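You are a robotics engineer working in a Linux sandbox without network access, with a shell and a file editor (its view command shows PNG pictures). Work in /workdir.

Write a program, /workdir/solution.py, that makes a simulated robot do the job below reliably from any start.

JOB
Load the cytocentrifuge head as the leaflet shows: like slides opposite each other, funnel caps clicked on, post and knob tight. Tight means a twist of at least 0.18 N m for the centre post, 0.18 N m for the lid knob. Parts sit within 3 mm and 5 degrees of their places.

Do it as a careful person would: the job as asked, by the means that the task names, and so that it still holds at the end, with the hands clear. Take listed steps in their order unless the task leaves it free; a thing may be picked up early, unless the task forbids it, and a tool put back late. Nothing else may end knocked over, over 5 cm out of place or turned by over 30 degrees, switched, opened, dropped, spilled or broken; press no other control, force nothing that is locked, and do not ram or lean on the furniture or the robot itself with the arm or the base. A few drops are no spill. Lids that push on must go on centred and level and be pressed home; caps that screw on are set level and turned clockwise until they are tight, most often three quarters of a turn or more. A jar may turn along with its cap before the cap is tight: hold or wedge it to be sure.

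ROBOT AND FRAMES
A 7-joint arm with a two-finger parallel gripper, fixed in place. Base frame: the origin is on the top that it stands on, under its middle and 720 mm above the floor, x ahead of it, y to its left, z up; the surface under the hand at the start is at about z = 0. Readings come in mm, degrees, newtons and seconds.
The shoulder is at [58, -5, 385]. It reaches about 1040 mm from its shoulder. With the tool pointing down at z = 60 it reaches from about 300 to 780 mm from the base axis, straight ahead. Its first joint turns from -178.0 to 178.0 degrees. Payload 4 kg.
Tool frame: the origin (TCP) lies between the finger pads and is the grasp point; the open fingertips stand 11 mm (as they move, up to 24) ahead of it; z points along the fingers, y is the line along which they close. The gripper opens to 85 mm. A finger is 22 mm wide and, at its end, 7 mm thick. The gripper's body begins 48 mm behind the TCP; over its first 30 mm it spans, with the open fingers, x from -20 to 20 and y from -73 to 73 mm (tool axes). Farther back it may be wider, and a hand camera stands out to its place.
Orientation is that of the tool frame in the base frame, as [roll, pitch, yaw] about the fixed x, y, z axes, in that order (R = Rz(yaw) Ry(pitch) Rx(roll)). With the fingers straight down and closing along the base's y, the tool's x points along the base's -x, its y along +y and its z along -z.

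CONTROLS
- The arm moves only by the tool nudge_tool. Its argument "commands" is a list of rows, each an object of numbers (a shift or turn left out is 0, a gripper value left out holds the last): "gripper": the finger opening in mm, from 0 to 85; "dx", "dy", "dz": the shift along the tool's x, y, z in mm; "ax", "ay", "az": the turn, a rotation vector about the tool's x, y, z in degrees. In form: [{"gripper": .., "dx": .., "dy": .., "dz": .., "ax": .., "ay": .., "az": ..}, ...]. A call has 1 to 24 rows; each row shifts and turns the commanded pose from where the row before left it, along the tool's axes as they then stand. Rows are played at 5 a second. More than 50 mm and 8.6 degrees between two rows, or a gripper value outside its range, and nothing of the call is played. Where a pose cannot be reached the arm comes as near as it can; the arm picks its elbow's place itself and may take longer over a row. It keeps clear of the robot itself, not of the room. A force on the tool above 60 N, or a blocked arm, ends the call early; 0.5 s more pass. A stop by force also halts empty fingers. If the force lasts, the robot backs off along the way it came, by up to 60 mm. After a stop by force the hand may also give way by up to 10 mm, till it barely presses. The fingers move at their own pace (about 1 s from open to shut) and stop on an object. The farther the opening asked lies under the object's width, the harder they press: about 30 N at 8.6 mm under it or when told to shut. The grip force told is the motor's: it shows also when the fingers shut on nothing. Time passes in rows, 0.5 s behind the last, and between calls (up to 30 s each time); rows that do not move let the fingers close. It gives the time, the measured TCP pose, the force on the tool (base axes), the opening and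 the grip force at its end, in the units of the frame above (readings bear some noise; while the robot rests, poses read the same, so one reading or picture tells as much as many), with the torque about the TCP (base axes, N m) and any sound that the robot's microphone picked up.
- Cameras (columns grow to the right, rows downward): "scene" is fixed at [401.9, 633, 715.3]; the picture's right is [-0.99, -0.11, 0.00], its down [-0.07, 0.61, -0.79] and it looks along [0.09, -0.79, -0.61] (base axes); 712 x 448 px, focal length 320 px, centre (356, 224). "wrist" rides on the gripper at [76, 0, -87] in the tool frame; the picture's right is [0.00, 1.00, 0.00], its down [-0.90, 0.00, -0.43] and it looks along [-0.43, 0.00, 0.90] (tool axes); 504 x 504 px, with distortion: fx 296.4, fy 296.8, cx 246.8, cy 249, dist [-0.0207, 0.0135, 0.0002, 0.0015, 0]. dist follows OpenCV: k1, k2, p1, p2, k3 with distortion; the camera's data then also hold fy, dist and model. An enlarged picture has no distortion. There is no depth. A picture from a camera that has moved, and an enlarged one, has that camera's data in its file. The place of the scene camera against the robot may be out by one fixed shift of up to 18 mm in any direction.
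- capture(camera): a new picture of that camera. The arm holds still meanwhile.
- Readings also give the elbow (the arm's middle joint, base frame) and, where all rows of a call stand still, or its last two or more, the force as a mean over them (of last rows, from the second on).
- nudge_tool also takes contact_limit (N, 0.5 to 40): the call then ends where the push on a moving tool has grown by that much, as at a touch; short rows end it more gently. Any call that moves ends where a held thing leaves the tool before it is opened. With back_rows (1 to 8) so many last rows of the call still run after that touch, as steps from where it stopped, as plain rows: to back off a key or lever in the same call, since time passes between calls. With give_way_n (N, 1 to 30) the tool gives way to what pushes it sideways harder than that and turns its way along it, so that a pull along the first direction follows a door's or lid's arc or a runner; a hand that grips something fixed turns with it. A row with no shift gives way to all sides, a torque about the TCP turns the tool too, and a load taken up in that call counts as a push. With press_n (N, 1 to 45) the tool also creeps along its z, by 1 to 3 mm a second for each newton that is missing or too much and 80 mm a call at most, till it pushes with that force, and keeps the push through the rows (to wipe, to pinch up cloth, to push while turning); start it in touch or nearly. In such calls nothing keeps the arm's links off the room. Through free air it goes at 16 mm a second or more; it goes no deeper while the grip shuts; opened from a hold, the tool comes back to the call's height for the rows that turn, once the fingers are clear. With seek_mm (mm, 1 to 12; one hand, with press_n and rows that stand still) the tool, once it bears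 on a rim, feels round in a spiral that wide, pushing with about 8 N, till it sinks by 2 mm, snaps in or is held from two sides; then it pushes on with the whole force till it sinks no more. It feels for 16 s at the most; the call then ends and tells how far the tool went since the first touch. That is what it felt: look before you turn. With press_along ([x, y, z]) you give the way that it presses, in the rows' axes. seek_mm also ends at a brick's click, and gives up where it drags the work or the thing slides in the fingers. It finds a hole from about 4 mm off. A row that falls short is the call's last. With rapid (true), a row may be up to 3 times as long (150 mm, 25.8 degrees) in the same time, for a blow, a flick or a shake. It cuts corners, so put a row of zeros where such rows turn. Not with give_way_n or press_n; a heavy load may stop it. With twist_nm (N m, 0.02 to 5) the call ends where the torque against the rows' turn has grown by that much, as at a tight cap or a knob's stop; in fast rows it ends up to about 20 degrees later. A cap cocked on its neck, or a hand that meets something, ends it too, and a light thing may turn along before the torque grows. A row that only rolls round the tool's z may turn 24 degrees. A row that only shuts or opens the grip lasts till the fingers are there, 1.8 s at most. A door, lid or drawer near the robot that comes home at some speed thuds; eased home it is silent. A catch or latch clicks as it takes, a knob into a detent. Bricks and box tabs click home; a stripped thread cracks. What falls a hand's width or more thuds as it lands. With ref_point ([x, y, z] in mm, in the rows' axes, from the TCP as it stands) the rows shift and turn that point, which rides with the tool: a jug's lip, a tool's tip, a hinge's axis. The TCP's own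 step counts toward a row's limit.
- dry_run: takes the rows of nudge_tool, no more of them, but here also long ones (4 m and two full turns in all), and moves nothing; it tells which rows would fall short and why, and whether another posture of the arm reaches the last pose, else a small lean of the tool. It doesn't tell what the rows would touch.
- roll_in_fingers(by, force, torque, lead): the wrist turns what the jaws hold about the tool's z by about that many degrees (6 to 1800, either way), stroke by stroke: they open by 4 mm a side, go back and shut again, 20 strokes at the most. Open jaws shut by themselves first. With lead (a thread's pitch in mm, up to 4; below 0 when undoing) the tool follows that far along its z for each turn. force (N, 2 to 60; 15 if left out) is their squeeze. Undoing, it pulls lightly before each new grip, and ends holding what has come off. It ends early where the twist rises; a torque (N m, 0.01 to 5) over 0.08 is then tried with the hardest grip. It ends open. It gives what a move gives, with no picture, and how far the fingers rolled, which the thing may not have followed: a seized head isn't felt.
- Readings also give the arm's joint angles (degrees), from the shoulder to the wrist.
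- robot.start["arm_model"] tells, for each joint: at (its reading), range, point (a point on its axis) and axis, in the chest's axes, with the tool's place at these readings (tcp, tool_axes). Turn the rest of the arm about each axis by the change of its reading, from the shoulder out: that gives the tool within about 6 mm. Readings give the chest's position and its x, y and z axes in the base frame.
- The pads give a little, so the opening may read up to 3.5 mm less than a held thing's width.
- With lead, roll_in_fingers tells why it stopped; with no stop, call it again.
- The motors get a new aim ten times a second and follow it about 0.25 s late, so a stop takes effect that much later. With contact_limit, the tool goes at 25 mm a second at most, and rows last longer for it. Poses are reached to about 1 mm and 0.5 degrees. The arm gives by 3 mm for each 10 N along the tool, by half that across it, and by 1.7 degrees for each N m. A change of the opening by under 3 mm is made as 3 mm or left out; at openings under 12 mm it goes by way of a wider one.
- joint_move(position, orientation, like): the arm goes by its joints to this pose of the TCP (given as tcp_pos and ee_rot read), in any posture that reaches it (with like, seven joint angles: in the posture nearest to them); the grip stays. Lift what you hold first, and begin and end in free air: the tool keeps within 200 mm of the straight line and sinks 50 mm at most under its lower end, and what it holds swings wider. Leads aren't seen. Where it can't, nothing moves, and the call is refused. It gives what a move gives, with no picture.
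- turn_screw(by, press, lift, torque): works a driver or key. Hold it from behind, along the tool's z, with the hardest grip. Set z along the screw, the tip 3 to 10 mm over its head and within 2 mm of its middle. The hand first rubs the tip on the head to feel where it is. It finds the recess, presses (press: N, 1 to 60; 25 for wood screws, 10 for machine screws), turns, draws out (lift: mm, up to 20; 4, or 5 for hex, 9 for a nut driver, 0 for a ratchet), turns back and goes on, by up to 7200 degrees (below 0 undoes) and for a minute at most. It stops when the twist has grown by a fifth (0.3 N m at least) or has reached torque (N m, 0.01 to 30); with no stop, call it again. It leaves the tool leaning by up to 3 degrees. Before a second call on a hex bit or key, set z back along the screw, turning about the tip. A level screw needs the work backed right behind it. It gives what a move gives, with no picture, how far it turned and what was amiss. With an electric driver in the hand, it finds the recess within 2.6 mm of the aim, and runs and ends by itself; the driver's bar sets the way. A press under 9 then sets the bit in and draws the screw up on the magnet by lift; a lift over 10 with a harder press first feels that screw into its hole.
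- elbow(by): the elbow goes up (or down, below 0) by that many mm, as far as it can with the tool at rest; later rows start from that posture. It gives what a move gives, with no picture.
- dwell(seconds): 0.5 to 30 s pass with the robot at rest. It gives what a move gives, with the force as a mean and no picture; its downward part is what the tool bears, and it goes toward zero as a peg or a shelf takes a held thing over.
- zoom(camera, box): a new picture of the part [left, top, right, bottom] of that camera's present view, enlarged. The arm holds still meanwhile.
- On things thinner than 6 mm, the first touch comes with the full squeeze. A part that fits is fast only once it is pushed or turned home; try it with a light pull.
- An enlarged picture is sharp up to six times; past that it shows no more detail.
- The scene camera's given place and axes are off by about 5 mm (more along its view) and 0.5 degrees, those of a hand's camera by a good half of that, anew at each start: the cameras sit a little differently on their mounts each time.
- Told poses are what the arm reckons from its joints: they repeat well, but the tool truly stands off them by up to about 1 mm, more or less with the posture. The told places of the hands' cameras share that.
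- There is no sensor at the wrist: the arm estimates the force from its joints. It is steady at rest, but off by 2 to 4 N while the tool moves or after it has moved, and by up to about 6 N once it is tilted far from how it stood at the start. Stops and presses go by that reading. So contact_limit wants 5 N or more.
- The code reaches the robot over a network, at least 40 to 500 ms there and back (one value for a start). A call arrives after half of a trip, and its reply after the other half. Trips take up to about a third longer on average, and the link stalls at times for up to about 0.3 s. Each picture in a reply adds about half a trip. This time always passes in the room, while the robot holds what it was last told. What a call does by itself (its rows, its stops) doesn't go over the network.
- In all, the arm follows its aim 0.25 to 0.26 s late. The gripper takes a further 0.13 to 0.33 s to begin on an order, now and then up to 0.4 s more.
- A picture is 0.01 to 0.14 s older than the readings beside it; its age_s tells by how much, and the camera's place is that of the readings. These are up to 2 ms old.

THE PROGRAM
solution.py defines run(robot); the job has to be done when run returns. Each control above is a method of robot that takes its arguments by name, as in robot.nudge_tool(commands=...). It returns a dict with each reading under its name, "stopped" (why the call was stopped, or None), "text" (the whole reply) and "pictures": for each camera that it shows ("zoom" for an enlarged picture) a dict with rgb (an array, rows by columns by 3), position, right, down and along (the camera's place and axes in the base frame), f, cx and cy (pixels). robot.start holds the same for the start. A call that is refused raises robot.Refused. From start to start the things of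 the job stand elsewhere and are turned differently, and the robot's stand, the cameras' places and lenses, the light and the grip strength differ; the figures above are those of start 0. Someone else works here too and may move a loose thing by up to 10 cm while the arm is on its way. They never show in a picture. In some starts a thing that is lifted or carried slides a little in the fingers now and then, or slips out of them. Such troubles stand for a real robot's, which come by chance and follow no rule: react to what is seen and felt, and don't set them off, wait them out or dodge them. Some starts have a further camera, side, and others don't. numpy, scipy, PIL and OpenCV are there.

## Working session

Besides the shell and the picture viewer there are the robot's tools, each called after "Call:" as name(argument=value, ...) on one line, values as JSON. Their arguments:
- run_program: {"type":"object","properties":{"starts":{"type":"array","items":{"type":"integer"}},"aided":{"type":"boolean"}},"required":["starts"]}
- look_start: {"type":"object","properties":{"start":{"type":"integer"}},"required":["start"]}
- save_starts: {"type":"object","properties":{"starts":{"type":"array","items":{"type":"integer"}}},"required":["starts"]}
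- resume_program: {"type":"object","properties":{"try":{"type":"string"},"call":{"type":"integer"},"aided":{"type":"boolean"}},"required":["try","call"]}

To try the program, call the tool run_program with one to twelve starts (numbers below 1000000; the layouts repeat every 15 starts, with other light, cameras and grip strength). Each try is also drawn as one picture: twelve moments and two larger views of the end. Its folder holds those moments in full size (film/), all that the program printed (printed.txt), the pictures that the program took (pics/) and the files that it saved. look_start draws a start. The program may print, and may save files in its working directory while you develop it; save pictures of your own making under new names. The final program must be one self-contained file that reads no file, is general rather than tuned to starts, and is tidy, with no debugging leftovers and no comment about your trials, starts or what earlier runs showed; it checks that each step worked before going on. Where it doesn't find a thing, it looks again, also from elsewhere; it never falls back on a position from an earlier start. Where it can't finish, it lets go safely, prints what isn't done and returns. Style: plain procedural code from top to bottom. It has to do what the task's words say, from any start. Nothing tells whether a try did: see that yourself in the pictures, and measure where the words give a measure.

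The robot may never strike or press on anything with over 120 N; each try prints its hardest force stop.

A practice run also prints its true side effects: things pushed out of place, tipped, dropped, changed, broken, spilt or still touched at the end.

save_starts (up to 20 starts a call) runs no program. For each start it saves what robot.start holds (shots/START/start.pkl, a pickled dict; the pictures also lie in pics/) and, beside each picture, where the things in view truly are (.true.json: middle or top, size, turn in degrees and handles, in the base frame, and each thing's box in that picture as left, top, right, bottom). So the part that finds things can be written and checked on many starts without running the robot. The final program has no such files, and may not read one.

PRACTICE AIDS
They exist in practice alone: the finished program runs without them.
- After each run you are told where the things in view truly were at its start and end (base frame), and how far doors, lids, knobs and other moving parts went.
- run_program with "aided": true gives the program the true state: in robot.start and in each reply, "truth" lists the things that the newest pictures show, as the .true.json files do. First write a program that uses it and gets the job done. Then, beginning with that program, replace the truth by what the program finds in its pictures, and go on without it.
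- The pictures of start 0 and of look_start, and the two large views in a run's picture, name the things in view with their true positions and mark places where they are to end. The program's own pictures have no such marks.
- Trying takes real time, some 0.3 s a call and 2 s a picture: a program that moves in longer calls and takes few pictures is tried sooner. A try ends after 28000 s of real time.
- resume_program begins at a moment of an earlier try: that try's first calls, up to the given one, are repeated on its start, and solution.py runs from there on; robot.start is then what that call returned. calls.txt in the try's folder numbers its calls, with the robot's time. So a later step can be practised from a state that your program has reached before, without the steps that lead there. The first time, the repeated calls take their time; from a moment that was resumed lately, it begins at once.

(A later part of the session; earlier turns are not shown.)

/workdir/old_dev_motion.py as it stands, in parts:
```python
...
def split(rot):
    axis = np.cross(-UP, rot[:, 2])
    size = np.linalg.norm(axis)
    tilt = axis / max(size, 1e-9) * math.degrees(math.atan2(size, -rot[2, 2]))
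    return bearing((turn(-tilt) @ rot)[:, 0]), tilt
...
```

View /workdir/v/fin0.png

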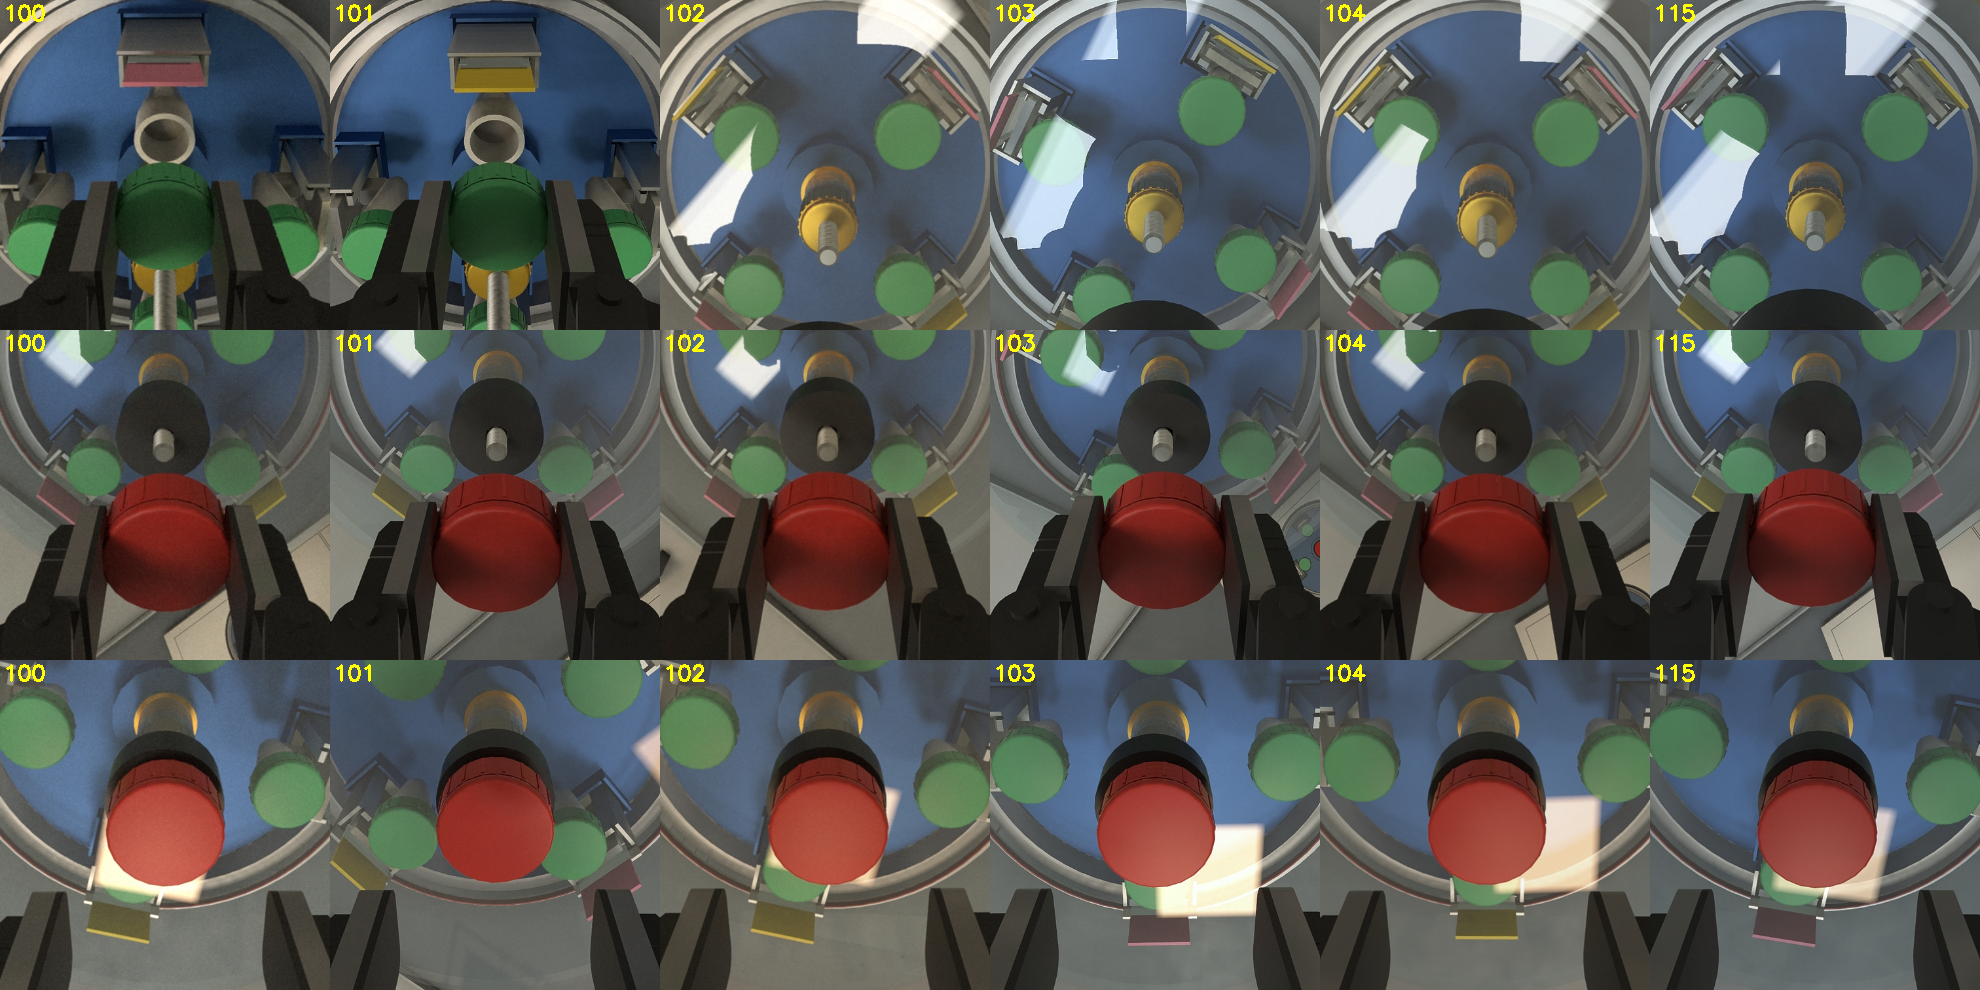

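View /workdir/v/fin1.png

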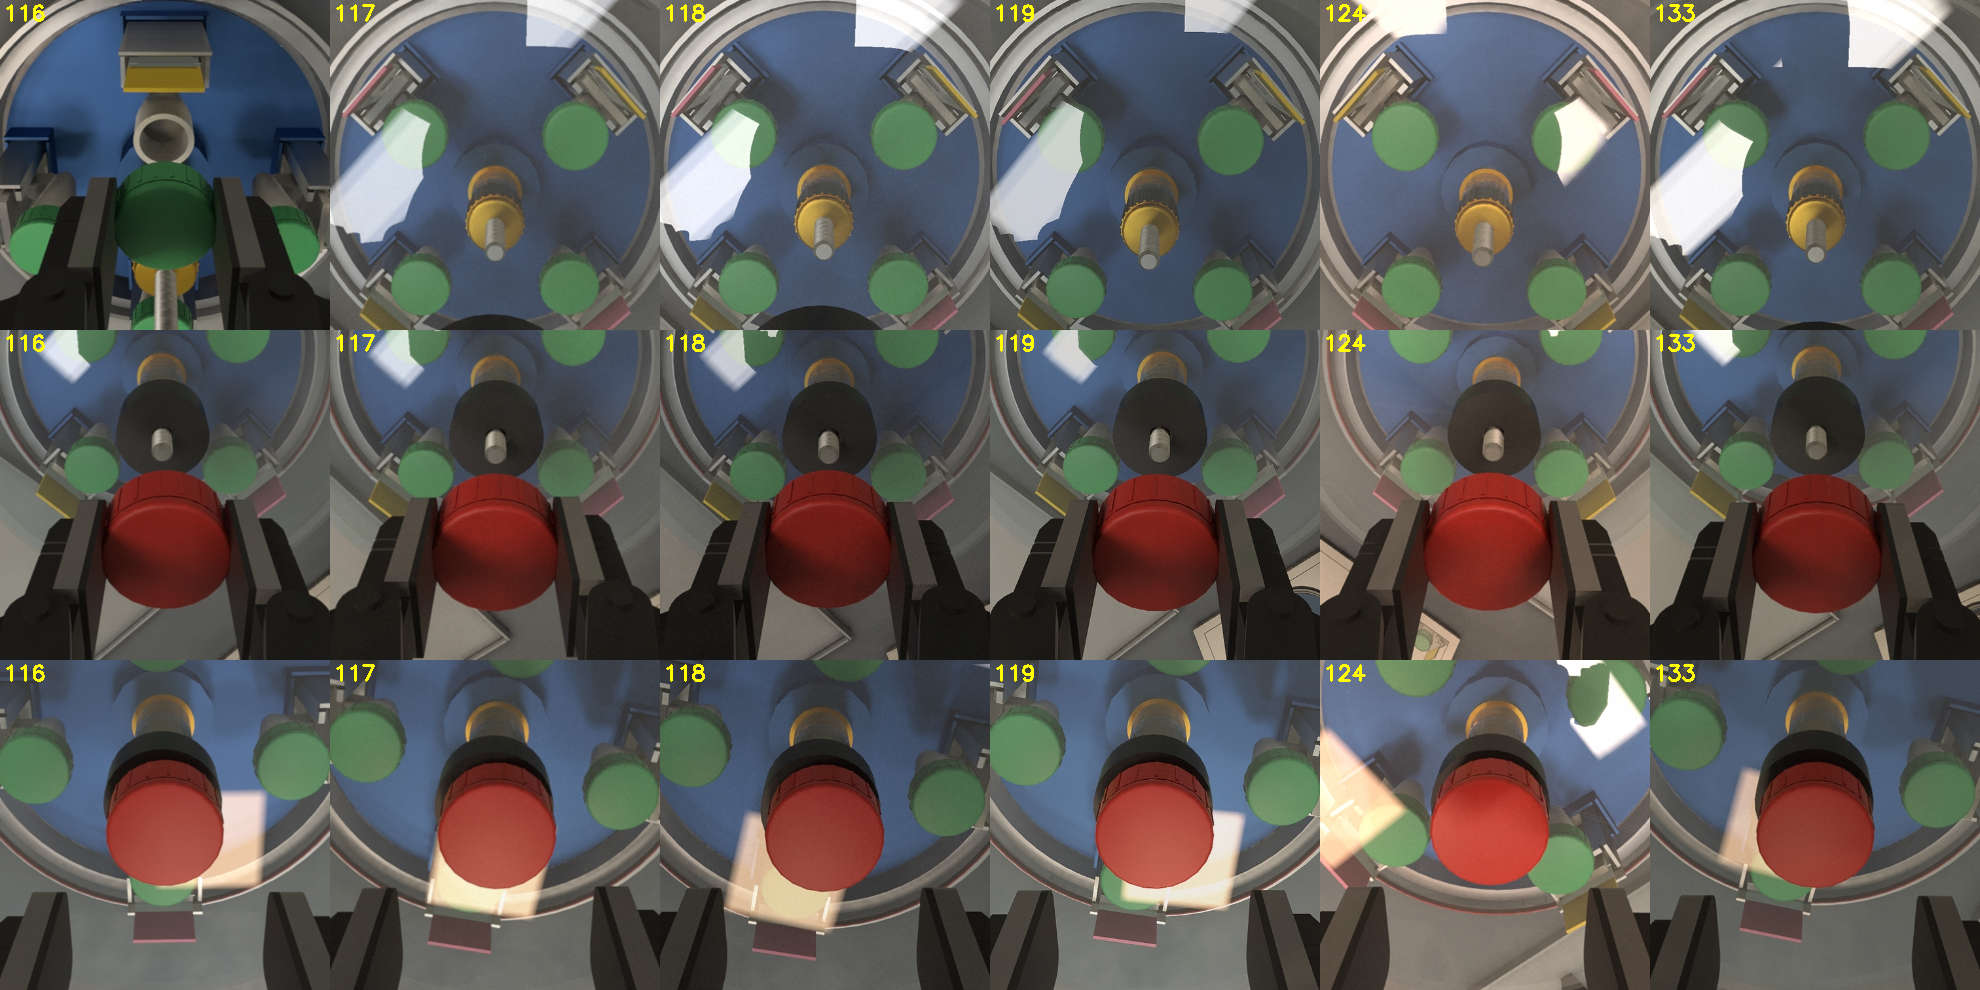

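```bash
cd /workdir && grep -v "the head is loaded" runs/04[89]_*/printed.txt; grep -l "the head is loaded" runs/04[89]_*/printed.txt | wc -l
```

```text
runs/048_start92/printed.txt:the funnel has slipped out of the fingers
runs/048_start92/printed.txt:the funnel has slipped out of the fingers
runs/048_start93/printed.txt:the lid is not where it was
runs/048_start94/printed.txt:the cap does not go into its seat
runs/048_start98/printed.txt:the fingers did not close on the cap
runs/048_start99/printed.txt:the clip has slipped out of the fingers
runs/048_start99/printed.txt:the clip has slipped out of the fingers
runs/049_start116/printed.txt:the post has slipped out of the fingers
runs/049_start116/printed.txt:the post has slipped out of the fingers
runs/049_start116/printed.txt:the arm did not get to [303. 151.  95.]: fell short
runs/049_start116/printed.txt:the arm did not get to [303. 151.  95.]: fell short
runs/049_start118/printed.txt:the clip has slipped out of the fingers
runs/049_start119/printed.txt:the plate has slipped out of the fingers
runs/049_start119/printed.txt:the funnel has slipped out of the fingers
runs/049_start119/printed.txt:the fingers did not close on the funnel
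runs/049_start119/printed.txt:the lid is not where it was
22
```

```bash
cd /workdir && python3 - <<'E'
import glob,cv2,numpy as np
cols=[]
for s in (100,101,103,116):
    fs=sorted(glob.glob(f'runs/049_start{s}/pics/*_zoom.png')); col=[]
    for i in (-9,-3):
        im=cv2.resize(cv2.imread(fs[i]),(420,420)); cv2.putText(im,f'{s} {i}',(3,20),0,0.7,(0,255,255),2); col.append(im)
    cols.append(np.vstack(col))
cv2.imwrite('v/fin2.png',np.hstack(cols))
rows=[]
for s in (102,103):
    row=[]
    for f in sorted(glob.glob(f'runs/049_start{s}/film/*.png'))[:6]:
        im=cv2.resize(cv2.imread(f),(600,378)); cv2.putText(im,f'{s} '+f.split('_')[-1][:-4],(3,20),0,0.7,(0,255,255),2); row.append(im)
    rows+=[np.hstack(row[:3]),np.hstack(row[3:])]
cv2.imwrite('v/fin3.png',np.vstack(rows))
E
```

```text
(no output)
```

View /workdir/v/fin2.png

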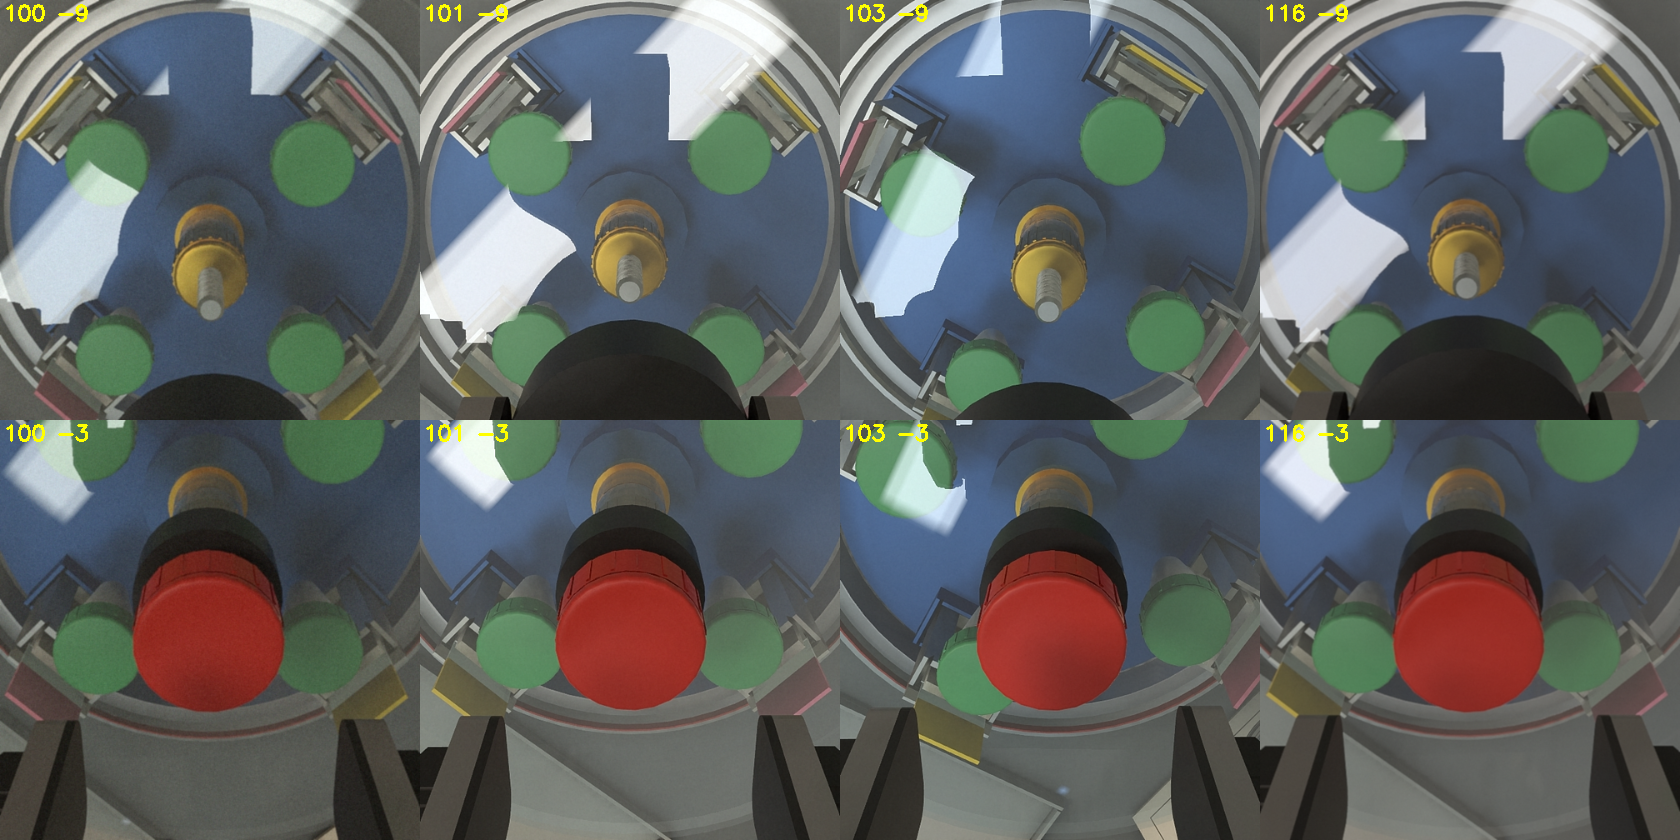

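View /workdir/v/fin3.png

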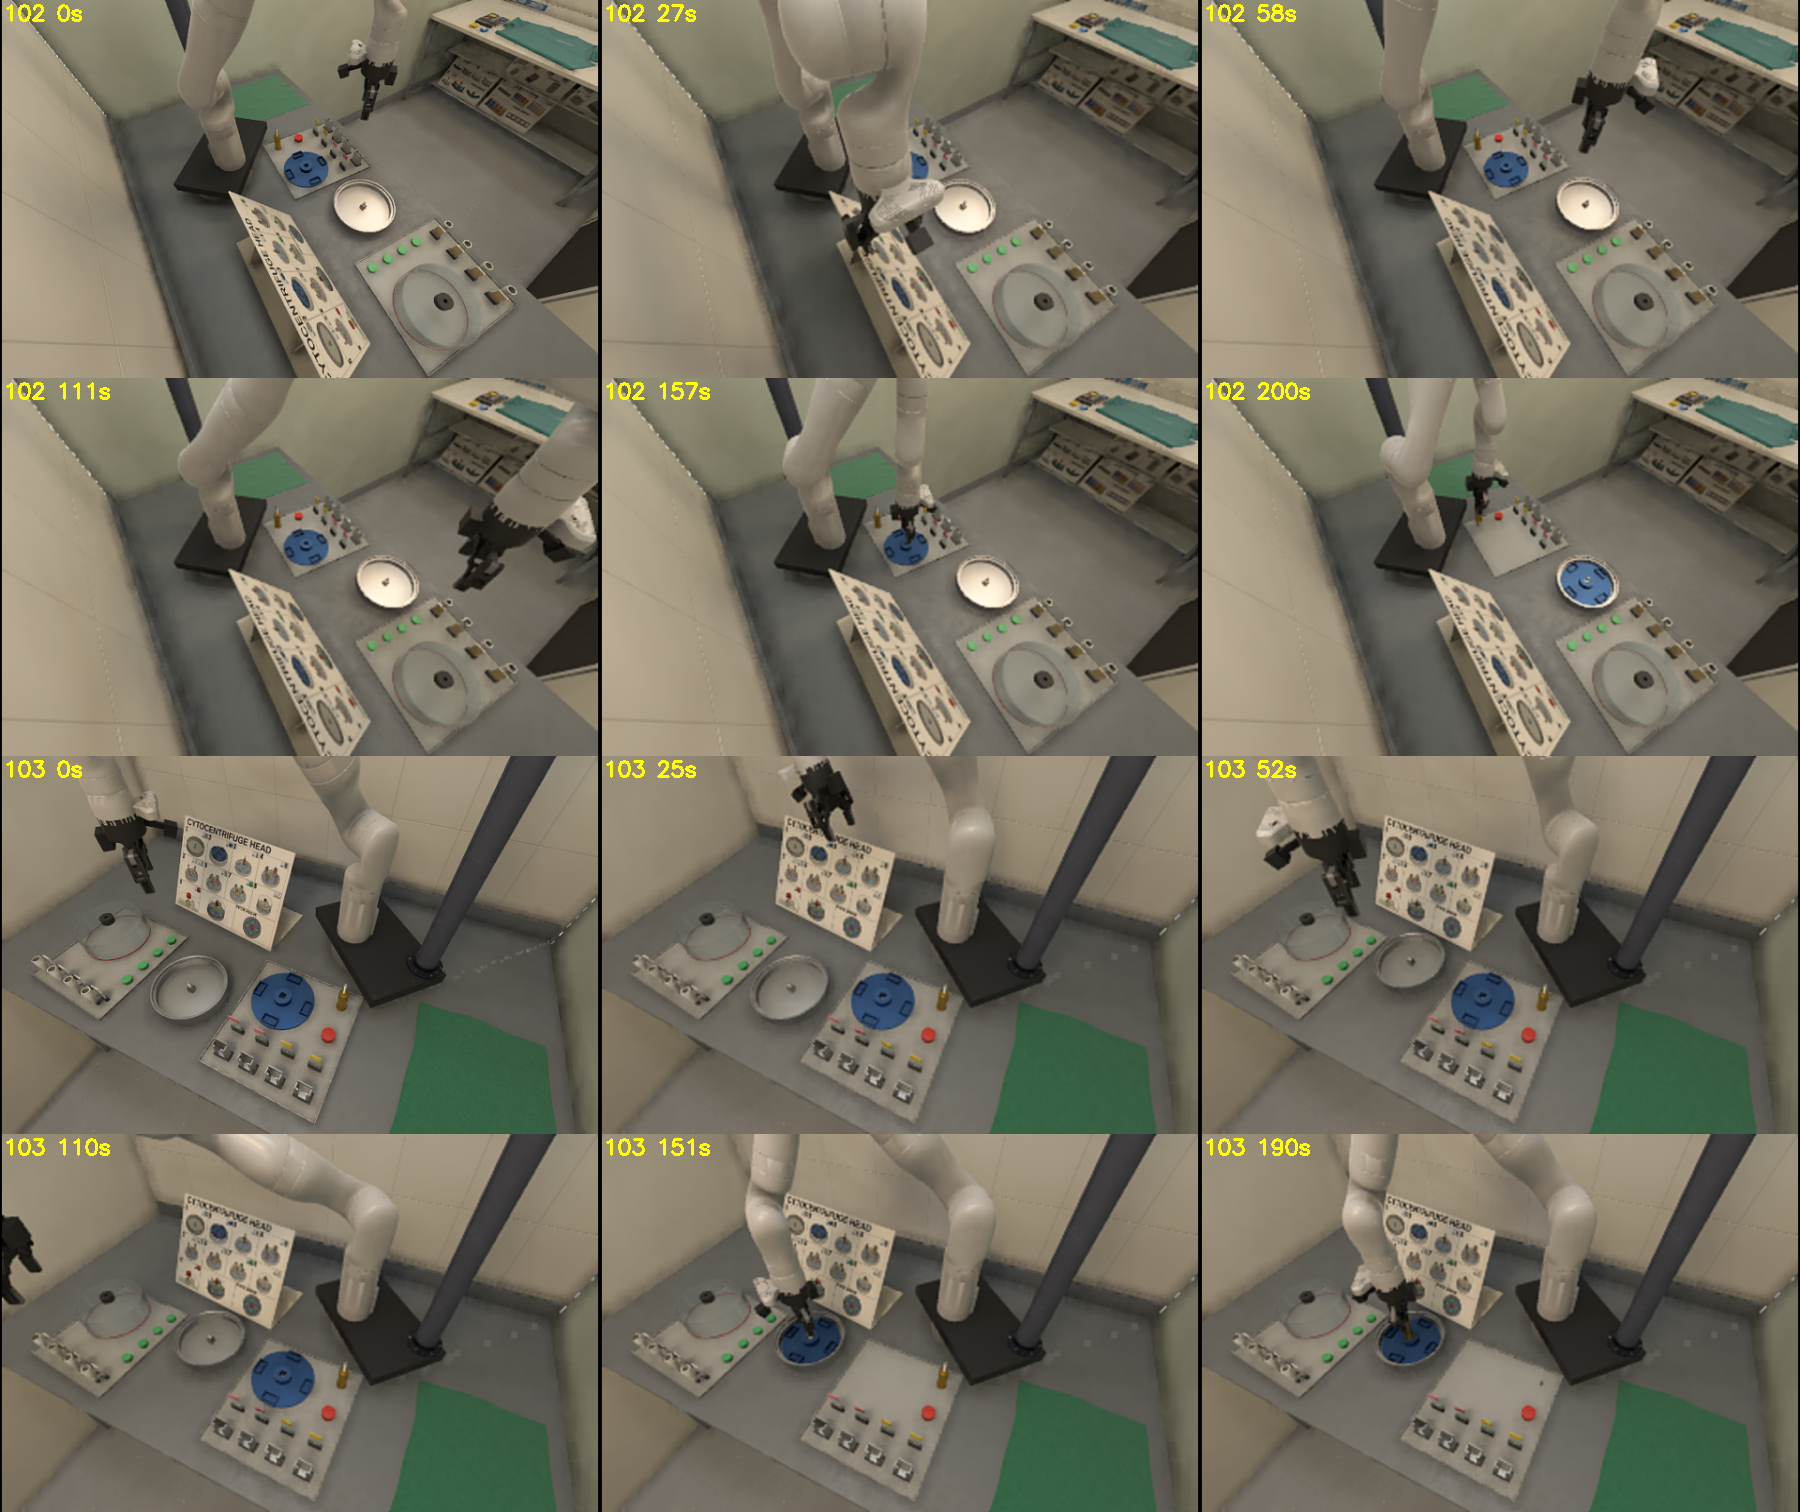

